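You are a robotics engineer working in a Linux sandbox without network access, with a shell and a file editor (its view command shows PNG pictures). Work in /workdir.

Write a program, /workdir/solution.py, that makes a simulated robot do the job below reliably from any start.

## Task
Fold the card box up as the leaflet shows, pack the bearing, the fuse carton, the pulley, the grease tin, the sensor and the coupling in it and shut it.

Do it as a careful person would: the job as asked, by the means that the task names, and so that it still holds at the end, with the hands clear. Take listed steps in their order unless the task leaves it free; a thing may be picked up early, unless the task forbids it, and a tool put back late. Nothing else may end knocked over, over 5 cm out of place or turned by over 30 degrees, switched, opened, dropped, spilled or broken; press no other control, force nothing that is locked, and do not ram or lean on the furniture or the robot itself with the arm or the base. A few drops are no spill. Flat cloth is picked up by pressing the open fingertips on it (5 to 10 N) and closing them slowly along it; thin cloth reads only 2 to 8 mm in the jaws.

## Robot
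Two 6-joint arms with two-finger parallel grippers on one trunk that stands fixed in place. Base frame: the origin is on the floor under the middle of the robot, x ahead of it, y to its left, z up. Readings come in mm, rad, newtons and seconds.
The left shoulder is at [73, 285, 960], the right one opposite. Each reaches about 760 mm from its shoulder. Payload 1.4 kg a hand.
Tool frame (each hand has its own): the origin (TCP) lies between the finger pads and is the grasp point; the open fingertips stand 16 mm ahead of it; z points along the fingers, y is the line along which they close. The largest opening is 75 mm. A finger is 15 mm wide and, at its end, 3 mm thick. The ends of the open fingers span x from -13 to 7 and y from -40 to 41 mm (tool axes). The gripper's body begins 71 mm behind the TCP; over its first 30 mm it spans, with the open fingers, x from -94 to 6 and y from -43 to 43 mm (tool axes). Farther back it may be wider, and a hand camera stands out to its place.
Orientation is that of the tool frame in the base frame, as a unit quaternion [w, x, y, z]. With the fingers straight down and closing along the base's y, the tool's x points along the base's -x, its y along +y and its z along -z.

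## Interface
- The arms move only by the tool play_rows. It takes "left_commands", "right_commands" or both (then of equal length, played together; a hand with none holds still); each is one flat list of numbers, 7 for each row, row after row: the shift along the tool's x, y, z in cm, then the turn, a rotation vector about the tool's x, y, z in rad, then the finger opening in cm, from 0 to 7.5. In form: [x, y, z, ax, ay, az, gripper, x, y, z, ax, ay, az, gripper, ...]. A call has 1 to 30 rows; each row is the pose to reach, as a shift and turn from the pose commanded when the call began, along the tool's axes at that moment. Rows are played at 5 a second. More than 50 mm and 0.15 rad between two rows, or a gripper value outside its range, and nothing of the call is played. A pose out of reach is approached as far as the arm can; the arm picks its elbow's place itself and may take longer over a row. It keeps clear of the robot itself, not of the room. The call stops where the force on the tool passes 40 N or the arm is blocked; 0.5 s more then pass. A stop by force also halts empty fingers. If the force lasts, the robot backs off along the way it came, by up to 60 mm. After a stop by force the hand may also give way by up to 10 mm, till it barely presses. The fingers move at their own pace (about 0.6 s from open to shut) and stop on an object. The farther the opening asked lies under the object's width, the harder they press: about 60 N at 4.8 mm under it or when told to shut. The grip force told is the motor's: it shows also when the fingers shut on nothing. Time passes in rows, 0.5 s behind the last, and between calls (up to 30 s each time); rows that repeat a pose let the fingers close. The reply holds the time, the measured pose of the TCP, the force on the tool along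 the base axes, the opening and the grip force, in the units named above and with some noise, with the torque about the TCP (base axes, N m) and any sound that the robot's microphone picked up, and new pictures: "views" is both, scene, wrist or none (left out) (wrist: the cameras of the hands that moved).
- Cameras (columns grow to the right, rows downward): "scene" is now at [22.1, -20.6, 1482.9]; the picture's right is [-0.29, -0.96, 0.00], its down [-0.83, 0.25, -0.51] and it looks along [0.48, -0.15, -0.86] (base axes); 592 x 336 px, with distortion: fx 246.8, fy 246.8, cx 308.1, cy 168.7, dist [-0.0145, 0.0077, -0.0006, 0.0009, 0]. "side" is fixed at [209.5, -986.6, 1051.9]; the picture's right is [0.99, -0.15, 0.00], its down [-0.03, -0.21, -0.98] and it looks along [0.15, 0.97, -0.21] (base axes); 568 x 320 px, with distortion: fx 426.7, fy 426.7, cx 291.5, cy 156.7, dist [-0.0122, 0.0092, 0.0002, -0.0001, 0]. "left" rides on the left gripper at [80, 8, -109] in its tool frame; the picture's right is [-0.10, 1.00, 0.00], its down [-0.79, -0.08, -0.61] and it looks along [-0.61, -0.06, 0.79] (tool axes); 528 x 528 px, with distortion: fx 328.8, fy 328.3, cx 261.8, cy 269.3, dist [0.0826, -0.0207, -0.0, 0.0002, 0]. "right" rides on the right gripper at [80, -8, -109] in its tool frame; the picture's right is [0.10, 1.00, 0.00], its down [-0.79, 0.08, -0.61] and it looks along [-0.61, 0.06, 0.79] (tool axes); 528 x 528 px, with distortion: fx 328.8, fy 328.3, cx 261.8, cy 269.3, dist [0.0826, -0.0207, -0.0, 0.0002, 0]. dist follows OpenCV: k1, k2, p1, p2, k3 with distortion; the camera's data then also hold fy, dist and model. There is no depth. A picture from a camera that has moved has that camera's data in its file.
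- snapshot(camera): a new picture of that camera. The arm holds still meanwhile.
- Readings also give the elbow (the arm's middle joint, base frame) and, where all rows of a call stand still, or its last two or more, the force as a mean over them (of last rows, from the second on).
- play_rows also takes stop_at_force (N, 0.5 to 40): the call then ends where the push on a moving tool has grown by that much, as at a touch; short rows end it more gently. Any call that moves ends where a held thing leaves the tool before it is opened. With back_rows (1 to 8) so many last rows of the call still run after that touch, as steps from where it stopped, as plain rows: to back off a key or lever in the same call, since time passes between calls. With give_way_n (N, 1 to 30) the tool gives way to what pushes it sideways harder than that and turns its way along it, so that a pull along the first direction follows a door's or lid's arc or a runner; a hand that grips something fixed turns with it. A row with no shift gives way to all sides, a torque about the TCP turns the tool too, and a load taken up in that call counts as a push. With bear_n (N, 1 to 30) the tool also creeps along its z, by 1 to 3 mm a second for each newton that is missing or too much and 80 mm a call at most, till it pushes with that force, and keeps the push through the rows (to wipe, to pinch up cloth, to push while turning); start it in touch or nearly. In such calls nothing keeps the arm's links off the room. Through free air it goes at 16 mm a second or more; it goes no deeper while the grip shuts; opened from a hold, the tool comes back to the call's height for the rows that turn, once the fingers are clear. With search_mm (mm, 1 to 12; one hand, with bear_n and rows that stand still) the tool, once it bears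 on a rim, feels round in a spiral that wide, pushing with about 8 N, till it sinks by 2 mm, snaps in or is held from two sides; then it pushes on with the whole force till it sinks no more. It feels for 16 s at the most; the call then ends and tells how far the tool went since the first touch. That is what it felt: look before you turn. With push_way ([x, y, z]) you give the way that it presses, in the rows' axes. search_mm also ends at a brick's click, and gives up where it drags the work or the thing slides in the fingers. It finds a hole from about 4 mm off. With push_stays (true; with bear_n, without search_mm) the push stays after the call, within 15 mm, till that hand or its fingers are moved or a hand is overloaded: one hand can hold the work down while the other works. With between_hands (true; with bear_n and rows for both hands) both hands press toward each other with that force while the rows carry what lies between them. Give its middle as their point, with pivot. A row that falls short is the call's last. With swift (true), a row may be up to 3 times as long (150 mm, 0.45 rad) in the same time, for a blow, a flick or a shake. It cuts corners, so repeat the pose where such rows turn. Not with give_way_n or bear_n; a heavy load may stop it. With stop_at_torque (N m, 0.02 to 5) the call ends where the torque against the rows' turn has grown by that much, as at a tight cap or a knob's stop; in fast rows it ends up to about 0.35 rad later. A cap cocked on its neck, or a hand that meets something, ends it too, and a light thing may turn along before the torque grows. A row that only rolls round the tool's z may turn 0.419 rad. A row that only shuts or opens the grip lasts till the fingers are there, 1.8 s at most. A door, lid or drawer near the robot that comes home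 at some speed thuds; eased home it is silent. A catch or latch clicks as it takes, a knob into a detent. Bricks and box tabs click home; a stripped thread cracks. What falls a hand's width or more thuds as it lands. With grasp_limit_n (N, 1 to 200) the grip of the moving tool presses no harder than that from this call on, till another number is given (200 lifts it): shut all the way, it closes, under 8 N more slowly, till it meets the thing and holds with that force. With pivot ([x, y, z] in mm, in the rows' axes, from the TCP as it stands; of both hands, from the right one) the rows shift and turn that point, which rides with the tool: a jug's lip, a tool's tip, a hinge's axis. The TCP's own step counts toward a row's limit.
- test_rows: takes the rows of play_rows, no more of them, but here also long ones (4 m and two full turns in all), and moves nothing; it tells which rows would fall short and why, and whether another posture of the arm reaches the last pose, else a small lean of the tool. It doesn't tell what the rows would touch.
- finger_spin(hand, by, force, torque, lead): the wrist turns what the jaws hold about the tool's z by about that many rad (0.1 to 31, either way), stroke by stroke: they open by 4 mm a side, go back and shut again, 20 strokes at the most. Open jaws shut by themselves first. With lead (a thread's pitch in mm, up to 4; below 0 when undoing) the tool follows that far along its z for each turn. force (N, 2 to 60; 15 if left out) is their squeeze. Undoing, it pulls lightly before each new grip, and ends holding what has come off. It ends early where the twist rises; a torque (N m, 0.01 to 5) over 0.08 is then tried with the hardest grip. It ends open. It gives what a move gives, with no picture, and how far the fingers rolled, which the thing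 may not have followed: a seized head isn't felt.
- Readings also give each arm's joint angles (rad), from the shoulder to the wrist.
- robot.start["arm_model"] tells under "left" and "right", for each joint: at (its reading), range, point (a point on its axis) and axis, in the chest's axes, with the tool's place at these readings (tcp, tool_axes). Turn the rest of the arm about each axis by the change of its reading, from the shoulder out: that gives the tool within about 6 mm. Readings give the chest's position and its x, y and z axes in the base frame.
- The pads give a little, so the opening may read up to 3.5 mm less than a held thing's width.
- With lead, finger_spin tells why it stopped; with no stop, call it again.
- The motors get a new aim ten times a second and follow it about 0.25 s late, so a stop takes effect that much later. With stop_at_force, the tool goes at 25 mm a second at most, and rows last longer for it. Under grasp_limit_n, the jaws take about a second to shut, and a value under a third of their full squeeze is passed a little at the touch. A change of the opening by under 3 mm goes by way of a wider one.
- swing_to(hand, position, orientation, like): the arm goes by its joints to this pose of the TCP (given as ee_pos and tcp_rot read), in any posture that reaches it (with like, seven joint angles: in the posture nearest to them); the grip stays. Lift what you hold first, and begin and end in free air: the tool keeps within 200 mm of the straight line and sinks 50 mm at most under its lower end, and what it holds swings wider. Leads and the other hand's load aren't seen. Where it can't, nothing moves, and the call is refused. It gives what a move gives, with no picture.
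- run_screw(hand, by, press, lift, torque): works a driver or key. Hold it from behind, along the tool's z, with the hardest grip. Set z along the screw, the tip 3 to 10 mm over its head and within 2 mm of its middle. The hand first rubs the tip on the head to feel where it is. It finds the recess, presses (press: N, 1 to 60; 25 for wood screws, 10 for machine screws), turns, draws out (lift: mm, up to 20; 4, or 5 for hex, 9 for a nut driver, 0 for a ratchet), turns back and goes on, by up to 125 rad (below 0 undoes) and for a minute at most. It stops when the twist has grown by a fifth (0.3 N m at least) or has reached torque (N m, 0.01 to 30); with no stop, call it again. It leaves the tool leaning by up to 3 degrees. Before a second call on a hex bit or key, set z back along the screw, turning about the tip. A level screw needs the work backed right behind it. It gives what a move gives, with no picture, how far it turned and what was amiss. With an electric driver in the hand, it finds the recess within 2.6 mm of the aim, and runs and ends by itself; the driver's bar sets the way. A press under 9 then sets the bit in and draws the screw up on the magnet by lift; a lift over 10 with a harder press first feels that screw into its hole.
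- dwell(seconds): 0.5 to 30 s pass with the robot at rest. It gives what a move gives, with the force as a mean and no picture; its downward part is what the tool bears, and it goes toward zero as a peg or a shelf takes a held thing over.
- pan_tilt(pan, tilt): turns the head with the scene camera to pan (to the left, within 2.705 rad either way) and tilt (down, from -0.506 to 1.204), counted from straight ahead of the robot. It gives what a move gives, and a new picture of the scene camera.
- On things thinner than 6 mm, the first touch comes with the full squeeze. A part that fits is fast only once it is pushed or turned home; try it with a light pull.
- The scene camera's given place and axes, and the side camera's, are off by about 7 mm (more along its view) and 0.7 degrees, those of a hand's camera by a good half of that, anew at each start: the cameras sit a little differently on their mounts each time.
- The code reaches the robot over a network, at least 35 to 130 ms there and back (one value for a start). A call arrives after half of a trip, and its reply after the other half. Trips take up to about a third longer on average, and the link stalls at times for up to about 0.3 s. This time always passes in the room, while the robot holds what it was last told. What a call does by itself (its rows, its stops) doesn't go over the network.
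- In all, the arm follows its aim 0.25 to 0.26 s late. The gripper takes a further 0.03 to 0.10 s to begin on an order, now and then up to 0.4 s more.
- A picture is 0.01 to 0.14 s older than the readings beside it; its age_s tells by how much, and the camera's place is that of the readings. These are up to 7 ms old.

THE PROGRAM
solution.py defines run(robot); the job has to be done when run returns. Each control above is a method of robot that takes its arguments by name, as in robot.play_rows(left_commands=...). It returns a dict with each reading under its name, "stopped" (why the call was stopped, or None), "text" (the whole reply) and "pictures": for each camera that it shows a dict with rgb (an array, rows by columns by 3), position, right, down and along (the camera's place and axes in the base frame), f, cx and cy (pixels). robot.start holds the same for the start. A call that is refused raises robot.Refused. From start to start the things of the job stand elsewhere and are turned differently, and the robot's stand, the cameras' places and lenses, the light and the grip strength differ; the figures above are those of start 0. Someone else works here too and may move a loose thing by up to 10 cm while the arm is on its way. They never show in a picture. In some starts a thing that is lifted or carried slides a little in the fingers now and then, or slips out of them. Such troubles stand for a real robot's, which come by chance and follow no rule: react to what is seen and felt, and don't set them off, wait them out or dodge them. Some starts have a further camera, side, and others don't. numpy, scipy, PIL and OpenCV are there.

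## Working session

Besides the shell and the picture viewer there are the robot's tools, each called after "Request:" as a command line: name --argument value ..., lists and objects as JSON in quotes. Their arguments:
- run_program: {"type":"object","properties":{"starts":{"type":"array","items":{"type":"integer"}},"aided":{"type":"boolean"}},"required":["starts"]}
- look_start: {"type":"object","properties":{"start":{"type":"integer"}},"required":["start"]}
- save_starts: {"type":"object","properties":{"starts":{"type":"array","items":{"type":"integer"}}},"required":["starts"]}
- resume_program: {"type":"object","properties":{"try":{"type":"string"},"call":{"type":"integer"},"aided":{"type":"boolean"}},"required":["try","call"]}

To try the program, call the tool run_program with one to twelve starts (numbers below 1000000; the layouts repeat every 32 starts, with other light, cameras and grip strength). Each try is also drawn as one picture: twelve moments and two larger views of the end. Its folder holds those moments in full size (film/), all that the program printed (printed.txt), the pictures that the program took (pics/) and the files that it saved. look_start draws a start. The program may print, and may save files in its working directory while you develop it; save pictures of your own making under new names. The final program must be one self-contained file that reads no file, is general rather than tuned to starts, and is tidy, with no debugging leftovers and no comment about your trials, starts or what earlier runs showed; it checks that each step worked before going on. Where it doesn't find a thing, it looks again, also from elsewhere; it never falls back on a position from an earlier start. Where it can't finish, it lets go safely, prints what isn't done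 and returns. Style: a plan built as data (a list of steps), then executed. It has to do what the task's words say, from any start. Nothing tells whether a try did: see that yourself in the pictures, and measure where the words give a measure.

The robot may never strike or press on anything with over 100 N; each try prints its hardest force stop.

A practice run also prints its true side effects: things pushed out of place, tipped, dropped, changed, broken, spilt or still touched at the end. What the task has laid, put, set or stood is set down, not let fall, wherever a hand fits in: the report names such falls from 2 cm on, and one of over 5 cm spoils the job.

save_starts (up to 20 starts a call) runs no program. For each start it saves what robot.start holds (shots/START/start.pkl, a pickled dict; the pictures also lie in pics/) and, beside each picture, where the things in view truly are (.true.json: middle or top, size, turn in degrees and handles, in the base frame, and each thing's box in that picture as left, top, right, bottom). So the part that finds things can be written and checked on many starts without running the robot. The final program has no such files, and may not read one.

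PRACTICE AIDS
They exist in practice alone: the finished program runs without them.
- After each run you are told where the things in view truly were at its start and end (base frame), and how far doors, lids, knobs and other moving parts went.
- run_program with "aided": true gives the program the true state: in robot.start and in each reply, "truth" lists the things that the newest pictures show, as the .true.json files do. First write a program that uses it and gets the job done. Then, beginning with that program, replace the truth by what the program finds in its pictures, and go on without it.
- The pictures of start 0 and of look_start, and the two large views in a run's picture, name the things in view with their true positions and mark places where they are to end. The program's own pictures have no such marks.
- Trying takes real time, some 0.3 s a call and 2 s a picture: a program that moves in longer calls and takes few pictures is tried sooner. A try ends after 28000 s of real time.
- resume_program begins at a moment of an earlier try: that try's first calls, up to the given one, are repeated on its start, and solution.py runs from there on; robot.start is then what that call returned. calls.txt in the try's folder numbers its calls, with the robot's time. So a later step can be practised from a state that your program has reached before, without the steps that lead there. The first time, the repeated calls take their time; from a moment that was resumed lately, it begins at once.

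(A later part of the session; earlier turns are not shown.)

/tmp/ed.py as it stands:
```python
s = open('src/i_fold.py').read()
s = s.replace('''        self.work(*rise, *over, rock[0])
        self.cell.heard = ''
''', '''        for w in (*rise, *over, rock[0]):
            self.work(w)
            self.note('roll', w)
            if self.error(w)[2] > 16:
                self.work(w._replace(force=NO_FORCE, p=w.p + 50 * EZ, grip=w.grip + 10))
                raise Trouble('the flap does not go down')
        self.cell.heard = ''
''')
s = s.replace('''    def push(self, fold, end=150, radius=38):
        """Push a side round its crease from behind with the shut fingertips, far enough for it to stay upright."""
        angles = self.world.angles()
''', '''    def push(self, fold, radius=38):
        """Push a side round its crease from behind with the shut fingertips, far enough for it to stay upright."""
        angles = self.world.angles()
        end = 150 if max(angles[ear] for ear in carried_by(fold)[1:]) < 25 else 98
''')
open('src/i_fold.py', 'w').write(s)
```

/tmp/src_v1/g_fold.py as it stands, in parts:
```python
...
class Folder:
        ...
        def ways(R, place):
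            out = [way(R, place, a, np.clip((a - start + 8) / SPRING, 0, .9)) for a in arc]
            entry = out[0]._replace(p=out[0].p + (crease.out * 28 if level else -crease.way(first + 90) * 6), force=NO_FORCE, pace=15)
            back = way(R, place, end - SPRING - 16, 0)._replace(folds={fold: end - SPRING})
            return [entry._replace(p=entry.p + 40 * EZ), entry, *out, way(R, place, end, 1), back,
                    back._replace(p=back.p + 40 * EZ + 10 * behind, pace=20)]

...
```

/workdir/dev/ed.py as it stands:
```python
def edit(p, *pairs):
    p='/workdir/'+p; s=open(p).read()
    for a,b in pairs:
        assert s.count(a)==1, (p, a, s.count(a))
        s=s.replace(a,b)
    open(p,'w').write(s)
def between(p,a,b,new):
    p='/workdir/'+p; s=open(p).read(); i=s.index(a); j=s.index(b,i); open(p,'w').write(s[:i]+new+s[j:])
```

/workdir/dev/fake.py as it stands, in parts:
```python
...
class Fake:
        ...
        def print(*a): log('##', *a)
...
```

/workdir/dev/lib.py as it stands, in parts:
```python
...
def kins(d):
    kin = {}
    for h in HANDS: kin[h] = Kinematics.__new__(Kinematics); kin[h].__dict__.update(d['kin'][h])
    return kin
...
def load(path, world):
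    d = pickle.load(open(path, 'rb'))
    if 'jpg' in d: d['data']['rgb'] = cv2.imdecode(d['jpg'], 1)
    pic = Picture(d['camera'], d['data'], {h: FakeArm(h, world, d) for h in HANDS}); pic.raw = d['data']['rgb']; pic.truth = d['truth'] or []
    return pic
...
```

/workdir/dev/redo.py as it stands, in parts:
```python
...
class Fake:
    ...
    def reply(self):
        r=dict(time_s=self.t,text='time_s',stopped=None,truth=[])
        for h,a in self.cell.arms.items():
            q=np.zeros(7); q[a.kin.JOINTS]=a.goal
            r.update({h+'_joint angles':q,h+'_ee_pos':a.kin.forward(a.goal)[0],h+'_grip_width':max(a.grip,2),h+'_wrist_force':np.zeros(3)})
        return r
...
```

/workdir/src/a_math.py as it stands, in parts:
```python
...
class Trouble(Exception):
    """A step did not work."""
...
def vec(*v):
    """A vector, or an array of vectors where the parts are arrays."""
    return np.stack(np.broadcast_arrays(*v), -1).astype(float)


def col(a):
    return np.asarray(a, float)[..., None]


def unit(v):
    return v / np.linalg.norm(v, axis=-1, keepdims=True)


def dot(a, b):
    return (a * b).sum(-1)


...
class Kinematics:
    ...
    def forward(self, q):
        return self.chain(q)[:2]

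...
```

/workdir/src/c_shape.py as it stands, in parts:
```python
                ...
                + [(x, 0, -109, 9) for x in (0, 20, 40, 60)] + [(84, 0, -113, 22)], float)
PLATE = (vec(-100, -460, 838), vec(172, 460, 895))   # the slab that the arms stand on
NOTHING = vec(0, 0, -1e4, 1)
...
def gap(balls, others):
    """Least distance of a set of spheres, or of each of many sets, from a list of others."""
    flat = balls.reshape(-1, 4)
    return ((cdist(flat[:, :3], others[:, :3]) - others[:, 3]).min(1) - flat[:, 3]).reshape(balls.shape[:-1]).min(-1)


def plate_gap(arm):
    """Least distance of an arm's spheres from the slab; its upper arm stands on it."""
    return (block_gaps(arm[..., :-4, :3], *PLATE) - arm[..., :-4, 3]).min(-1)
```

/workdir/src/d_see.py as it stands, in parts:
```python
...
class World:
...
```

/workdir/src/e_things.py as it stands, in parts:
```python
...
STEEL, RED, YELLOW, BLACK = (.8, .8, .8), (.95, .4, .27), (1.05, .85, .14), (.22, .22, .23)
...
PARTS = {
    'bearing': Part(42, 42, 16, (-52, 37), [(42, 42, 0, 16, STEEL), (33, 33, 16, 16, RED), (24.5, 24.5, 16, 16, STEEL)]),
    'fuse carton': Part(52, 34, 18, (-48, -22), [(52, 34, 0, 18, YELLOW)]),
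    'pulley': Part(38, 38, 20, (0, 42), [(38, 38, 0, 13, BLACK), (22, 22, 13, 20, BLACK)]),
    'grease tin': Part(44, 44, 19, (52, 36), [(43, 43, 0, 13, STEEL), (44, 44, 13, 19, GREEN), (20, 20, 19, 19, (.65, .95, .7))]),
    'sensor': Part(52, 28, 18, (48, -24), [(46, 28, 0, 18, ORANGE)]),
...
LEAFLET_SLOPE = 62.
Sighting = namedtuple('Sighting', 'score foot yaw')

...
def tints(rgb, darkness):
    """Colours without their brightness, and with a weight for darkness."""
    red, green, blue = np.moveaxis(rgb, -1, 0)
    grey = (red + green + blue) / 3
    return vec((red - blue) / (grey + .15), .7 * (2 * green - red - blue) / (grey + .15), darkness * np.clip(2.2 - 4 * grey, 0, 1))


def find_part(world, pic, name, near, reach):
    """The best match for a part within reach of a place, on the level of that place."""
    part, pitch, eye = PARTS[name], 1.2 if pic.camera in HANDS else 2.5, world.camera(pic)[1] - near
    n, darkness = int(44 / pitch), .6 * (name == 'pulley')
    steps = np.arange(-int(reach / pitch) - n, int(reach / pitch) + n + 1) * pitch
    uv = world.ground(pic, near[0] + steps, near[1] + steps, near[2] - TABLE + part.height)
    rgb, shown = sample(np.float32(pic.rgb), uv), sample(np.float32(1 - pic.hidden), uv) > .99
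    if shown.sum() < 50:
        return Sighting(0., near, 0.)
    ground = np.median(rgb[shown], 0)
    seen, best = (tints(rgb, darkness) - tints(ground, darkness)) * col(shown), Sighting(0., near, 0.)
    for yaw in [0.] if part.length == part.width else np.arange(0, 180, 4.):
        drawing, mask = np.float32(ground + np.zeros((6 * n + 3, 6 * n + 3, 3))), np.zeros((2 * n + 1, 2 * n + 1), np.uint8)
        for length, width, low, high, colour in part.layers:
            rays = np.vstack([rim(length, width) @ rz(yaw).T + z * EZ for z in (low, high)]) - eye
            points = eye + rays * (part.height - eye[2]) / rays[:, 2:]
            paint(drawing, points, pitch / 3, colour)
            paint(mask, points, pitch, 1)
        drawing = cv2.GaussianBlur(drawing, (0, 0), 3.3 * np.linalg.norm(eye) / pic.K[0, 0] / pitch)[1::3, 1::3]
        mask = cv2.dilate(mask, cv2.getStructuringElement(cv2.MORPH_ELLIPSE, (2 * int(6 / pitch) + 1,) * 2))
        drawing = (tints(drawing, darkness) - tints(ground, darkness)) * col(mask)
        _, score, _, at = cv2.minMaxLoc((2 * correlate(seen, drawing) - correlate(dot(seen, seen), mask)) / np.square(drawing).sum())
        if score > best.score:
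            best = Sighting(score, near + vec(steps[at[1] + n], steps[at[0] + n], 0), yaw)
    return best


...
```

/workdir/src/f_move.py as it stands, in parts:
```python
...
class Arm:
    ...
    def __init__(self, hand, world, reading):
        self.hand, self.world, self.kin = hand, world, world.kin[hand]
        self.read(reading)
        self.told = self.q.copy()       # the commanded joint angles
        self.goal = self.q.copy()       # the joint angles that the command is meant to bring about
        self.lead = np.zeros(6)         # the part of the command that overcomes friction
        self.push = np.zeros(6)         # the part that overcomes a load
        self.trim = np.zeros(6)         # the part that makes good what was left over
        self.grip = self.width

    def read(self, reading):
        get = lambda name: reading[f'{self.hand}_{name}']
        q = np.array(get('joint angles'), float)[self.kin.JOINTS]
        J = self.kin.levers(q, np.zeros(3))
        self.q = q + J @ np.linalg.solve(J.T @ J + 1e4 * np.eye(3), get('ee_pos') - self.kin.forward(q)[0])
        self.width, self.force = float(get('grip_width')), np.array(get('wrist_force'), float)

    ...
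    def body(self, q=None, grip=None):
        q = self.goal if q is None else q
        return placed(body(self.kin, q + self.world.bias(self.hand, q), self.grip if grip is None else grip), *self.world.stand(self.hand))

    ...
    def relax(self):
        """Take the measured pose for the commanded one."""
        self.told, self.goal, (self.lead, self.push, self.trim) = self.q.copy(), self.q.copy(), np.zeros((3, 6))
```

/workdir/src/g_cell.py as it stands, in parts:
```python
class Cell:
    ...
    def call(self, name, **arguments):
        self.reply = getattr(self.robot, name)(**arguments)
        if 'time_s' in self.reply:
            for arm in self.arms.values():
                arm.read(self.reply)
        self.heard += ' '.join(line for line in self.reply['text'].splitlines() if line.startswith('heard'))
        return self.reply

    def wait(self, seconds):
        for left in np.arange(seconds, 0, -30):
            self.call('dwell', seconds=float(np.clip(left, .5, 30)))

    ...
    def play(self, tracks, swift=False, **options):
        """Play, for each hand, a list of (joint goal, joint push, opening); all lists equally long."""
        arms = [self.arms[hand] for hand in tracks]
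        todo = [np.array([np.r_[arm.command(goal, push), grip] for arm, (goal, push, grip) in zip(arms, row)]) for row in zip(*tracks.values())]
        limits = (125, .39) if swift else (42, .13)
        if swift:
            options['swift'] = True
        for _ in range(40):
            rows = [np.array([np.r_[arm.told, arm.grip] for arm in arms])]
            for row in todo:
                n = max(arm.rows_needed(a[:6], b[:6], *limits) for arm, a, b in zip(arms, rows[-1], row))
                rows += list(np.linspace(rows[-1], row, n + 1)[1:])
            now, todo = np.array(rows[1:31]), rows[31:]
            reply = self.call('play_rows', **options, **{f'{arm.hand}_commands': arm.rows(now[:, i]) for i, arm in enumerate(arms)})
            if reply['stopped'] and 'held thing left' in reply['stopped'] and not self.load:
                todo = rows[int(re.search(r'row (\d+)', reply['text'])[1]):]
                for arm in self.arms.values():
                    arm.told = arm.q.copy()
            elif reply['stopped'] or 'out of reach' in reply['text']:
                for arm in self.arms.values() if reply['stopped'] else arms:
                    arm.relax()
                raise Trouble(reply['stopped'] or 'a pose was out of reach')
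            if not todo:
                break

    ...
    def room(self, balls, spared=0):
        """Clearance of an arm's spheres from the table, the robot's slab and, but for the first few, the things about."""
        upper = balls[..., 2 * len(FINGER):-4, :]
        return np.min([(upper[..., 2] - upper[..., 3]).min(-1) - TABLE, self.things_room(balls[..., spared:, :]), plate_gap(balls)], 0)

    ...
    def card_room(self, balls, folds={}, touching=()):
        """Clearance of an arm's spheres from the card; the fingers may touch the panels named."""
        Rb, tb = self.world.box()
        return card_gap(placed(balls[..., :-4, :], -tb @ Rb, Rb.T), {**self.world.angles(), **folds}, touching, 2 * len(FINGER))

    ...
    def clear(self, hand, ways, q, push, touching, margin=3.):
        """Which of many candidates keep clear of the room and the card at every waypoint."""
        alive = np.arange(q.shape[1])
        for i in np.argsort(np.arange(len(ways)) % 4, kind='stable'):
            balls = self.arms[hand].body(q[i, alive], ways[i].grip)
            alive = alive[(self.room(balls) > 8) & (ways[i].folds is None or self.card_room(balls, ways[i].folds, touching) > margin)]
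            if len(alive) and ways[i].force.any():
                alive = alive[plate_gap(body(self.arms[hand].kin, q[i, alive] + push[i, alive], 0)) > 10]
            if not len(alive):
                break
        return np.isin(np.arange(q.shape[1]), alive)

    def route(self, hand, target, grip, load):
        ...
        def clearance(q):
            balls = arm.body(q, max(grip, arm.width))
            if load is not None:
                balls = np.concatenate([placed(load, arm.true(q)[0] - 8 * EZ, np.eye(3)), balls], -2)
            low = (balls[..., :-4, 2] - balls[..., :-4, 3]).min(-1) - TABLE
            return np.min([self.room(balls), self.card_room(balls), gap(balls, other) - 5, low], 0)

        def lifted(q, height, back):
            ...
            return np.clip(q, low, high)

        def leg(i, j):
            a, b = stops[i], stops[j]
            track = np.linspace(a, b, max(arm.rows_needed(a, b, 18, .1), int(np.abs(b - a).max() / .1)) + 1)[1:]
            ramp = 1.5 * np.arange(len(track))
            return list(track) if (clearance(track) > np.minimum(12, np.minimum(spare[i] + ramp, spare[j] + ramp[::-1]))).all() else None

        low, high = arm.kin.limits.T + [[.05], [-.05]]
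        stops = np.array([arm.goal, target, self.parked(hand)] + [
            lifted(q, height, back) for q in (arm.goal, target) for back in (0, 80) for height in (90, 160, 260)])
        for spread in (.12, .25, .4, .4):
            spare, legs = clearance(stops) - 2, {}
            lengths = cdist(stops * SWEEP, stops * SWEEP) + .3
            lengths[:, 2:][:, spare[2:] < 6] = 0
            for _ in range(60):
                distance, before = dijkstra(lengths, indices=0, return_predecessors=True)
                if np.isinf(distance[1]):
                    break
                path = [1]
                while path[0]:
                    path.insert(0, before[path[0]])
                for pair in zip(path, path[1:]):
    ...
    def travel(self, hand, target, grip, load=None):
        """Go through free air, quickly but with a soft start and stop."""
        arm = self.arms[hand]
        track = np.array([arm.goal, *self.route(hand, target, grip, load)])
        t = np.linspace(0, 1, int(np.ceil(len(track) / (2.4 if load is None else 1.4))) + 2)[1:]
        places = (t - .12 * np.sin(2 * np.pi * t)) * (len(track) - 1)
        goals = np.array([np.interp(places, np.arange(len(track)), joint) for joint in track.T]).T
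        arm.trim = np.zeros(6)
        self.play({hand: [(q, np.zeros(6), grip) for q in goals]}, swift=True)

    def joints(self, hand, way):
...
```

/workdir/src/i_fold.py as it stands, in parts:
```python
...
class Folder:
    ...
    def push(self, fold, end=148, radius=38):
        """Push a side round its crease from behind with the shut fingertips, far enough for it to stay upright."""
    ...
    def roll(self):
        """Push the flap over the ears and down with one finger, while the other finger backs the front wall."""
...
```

View /tmp/a.png

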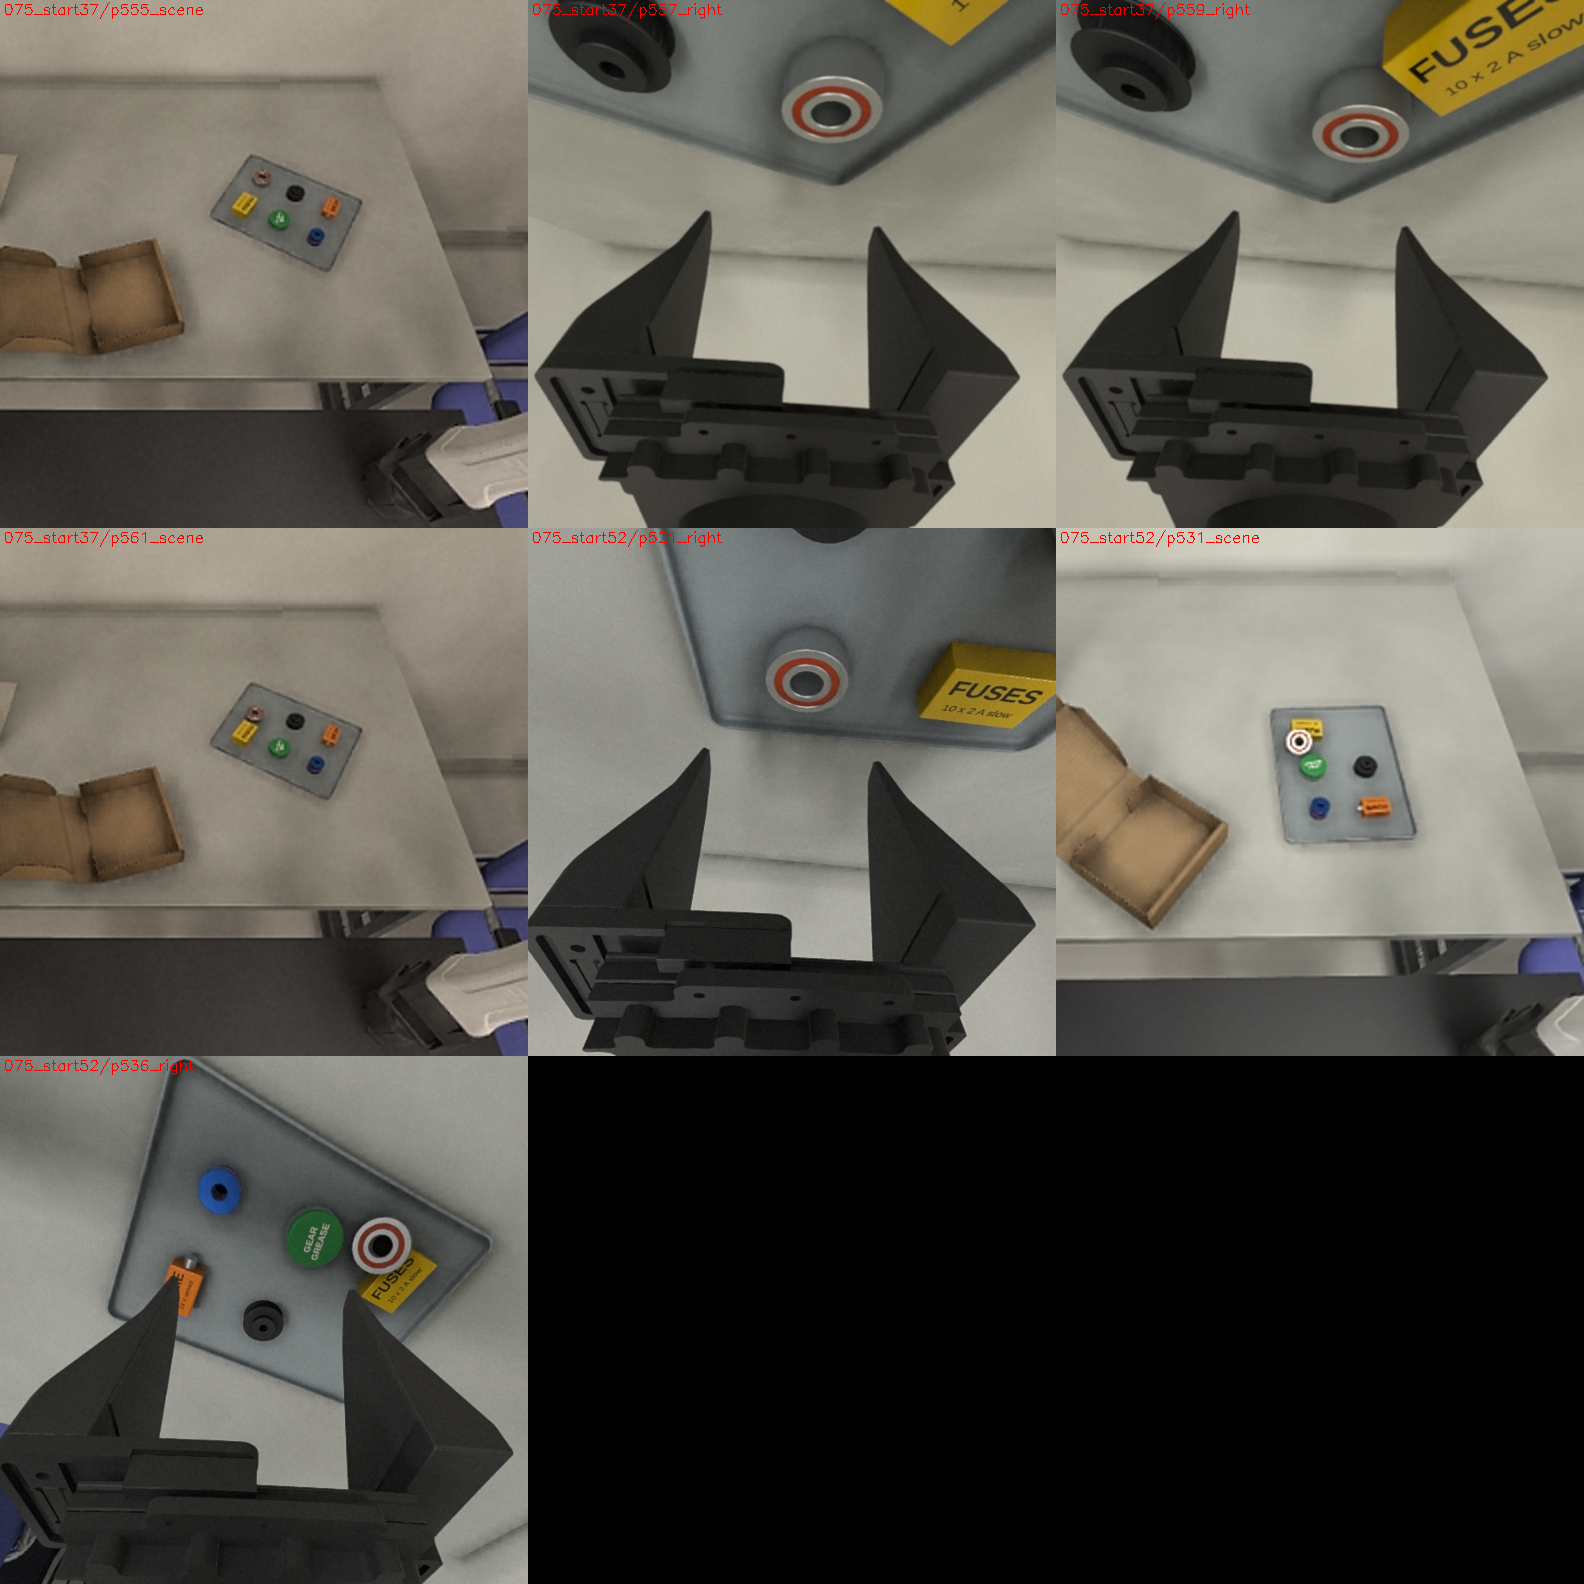

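```bash
cd /workdir; PYTHONPATH=dev python3 - <<'E'
from ed import *
edit('src/c_shape.py',("vec(-100, -460, 838)","vec(-100, -460, 810)"))
edit('src/f_move.py',("        self.grip = self.width\n","        self.grip = self.width\n        self.adrift = False             # whether the robot may have cut a command short\n"))
edit('src/g_cell.py',
("""        self.reply = getattr(self.robot, name)(**arguments)
""","""        try:
            self.reply = getattr(self.robot, name)(**arguments)
        except self.robot.Refused as refusal:
            for arm in self.arms.values():
                arm.relax()
                arm.adrift = True
            raise Trouble(f'a call was refused: {refusal}')
"""),
("""            elif reply['stopped'] or 'out of reach' in reply['text']:
                for arm in self.arms.values() if reply['stopped'] else arms:
                    arm.relax()
                raise Trouble(reply['stopped'] or 'a pose was out of reach')
""","""            elif reply['stopped']:
                for arm in self.arms.values():
                    arm.relax()
                raise Trouble(reply['stopped'])
            for arm in arms:
                arm.adrift |= 'out of reach' in reply['text']
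"""),
("""            if len(alive) and ways[i].force.any():
                alive = alive[plate_gap(body(self.arms[hand].kin, q[i, alive] + push[i, alive], 0)) > 10]
""","""            if len(alive):
                alive = alive[plate_gap(body(self.arms[hand].kin, q[i, alive] + push[i, alive], ways[i].grip)) > 6]
"""),
("""            balls = arm.body(q, max(grip, arm.width))
""","""            balls = arm.body(q, grip if load is None else arm.width + 10)
"""),
("""            return np.min([self.room(balls), self.card_room(balls), gap(balls, other) - 5, low], 0)
""","""            return vec(self.room(balls), self.card_room(balls) - 2, gap(balls, other) - 5, low, plate_gap(body(arm.kin, q, grip)))
"""),
("""            ramp = 1.5 * np.arange(len(track))
""","""            ramp = 2.5 * col(np.maximum(np.arange(len(track)) - 1, 0))
"""),
("""        low, high = arm.kin.limits.T + [[.05], [-.05]]
""","""        low, high = arm.kin.limits.T + [vec(.1, .1, .6, .1, .1, .05), -vec(.1, .1, .15, .1, .1, .05)]
"""),
("spare[2:] < 6] = 0","spare[2:].min(1) < 6] = 0"),
("""        self.play({hand: [(q, np.zeros(6), grip) for q in goals]}, swift=True)
""","""        closing = [arm.goal] * 3 * (grip < arm.grip - 5)
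        self.play({hand: [(q, np.zeros(6), grip) for q in (*closing, *goals)]}, swift=True)
        if arm.adrift:
            (p, R), like = arm.kin.forward(arm.told), np.insert(arm.told, 2, 0)
            with suppress(self.robot.Refused):
                self.robot.swing_to(hand=hand, position=p.tolist(), orientation=np.roll(Rotation.from_matrix(R).as_quat(), 1).tolist(), like=like.tolist())
                arm.adrift = False
            self.wait(.5)
"""))
edit('src/e_things.py',
("""    seen, best = (tints(rgb, darkness) - tints(ground, darkness)) * col(shown), Sighting(0., near, 0.)
""","""    own = unit(np.array([tints(np.array(colour), .6) - tints(ground, .6) for *_, colour in part.layers if colour != STEEL]))
    stray = tints(rgb, .6) - tints(ground, .6)
    foreign = dot(stray, stray) - np.square(np.maximum(stray @ own.T, 0)).max(-1) > FOREIGN ** 2
    shown &= cv2.dilate(cv2.morphologyEx(np.uint8(foreign), cv2.MORPH_OPEN, np.ones((int(9 / pitch),) * 2)), np.ones((3, 3))) == 0
    seen, best = (tints(rgb, darkness) - tints(ground, darkness)) * col(shown), Sighting(0., near, 0.)
"""),
("Sighting = namedtuple","FOREIGN = .36   # a patch whose tint is this far from any of a part's belongs to something else\nSighting = namedtuple"))
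E
cat > dev/t10.py <<'E'
exec(open('/workdir/dev/lib.py').read())
import collections
rows=collections.defaultdict(list)
def world_of(f):
    d=pickle.load(open(f,'rb')); w=World(kins(d)); w.x=d['x'].copy(); w.P=np.float64(d['P']); return w,load(f,w)
files=[f'runs/075_start37/p{n}.pkl' for n in ('555_scene','557_right','559_right','561_scene','566_right')]+[f'runs/075_start52/p{n}.pkl' for n in ('521_right','531_scene','536_right')]
files+=sorted(glob.glob('runs/075_start*/p045_scene.pkl'))[:6]+['runs/075_start41/p624_scene.pkl','runs/075_start41/p626_left.pkl','runs/075_start41/p629_right.pkl','runs/075_start58/p662_scene.pkl']
for f in files:
    w,pic=world_of(f); out=[]
    for t in pic.truth:
        if t['name'] in PARTS:
            sc=[]
            for FOREIGN in (9,.36):
                s=find_part(w,pic,t['name'],vec(*t['centre'][:2],744),25); sc.append(s.score)
            riv=max(find_part(w,pic,o,s.foot,6).score for o in PARTS if o!=t['name'])
            out.append(f"{t['name'][:4]} {sc[0]:.2f}>{sc[1]:.2f} r{riv:.2f}")
    print(f[14:-4],' | '.join(out))
E
python3 dev/t10.py
```

```text
37/p555_scene bear 0.87>0.87 r0.27 | fuse 0.97>0.97 r0.07 | pull 0.98>0.98 r0.00 | grea 0.92>0.92 r0.01 | sens 0.93>0.93 r0.20 | coup 0.92>0.77 r0.01
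37/p557_right bear 0.89>0.89 r0.18 | fuse 0.11>0.09 r0.01 | pull 0.83>0.83 r0.01 | grea 0.00>0.00 r0.00 | sens 0.00>0.00 r0.00 | coup 0.00>0.00 r0.00
37/p559_right bear 0.34>0.86 r0.18 | fuse 0.59>0.56 r0.11 | pull 0.94>0.94 r0.01 | grea 0.00>0.00 r0.00 | sens 0.00>0.00 r0.00 | coup 0.00>0.00 r0.00
37/p561_scene bear 0.18>0.72 r0.39 | fuse 0.97>0.97 r0.09 | pull 0.97>0.97 r0.01 | grea 0.92>0.92 r0.00 | sens 0.93>0.93 r0.19 | coup 0.92>0.83 r0.04
37/p566_right bear 0.00>0.00 r0.00 | fuse 0.00>0.00 r0.00 | pull 0.00>0.00 r0.00 | grea 0.00>0.00 r0.00 | sens 0.00>0.00 r0.00 | coup 0.00>0.00 r0.00
52/p521_right bear 0.87>0.87 r0.21 | fuse 0.94>0.93 r0.09 | pull 0.05>0.05 r0.01 | grea 0.05>0.04 r0.14 | sens 0.00>0.00 r0.00 | coup 0.00>0.00 r0.00
52/p531_scene bear 0.26>0.52 r0.13 | fuse 0.72>0.72 r0.20 | pull 0.98>0.98 r0.01 | grea 0.93>0.93 r0.01 | sens 0.92>0.92 r0.11 | coup 0.89>0.89 r0.01
52/p536_right bear 0.26>0.44 r0.15 | fuse 0.77>0.74 r0.06 | pull 0.95>0.95 r0.01 | grea 0.93>0.93 r0.00 | sens 0.62>0.62 r0.03 | coup 0.91>0.91 r0.06
32/p045_scene bear 0.91>0.91 r0.33 | fuse 0.97>0.97 r0.08 | pull 0.97>0.97 r0.02 | grea 0.89>0.89 r0.01 | sens 0.91>0.91 r0.15 | coup 0.96>0.96 r0.00
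36/p045_scene bear 0.93>0.93 r0.35 | fuse 0.98>0.98 r0.07 | pull 0.98>0.98 r0.02 | grea 0.92>0.92 r0.01 | sens 0.94>0.94 r0.13 | coup 0.89>0.80 r0.00
37/p045_scene bear 0.87>0.87 r0.27 | fuse 0.97>0.97 r0.08 | pull 0.98>0.98 r0.01 | grea 0.92>0.92 r0.00 | sens 0.93>0.93 r0.20 | coup 0.92>0.79 r0.02
45/p045_scene bear 0.90>0.90 r0.31 | fuse 0.98>0.98 r0.09 | pull 0.98>0.98 r0.01 | grea 0.91>0.91 r0.00 | sens 0.89>0.89 r0.09 | coup 0.92>0.92 r0.00
53/p045_scene bear 0.84>0.84 r0.21 | fuse 0.97>0.97 r0.04 | pull 0.99>0.99 r0.00 | grea 0.91>0.91 r0.01 | sens 0.95>0.95 r0.07 | coup 0.91>0.91 r0.00
58/p045_scene bear 0.93>0.91 r0.32 | fuse 0.98>0.98 r0.03 | pull 0.96>0.96 r0.01 | grea 0.90>0.90 r0.00 | sens 0.93>0.93 r0.10 | coup 0.92>0.80 r0.03
41/p624_scene bear 0.73>0.55 r0.13 | fuse 0.98>0.88 r0.04 | pull 0.94>0.94 r0.02 | grea 0.89>0.89 r0.02 | sens 0.89>0.72 r0.01 | coup 0.90>0.83 r0.30
41/p626_left bear 0.74>0.74 r0.08 | fuse 0.77>0.77 r0.21 | pull 0.86>0.87 r0.39 | grea 0.89>0.89 r0.03 | sens 0.87>0.84 r0.00 | coup 0.85>0.85 r0.22
41/p629_right bear 0.51>0.63 r0.12 | fuse 0.54>0.53 r0.03 | pull 0.84>0.84 r0.36 | grea 0.84>0.85 r0.03 | sens 0.74>0.74 r0.03 | coup 0.74>0.74 r0.14
58/p662_scene bear 0.80>0.49 r0.16 | fuse 0.94>0.91 r0.02 | pull 0.95>0.95 r0.03 | grea 0.93>0.92 r0.03 | sens 0.88>0.81 r0.03 | coup 0.82>0.87 r0.18
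```

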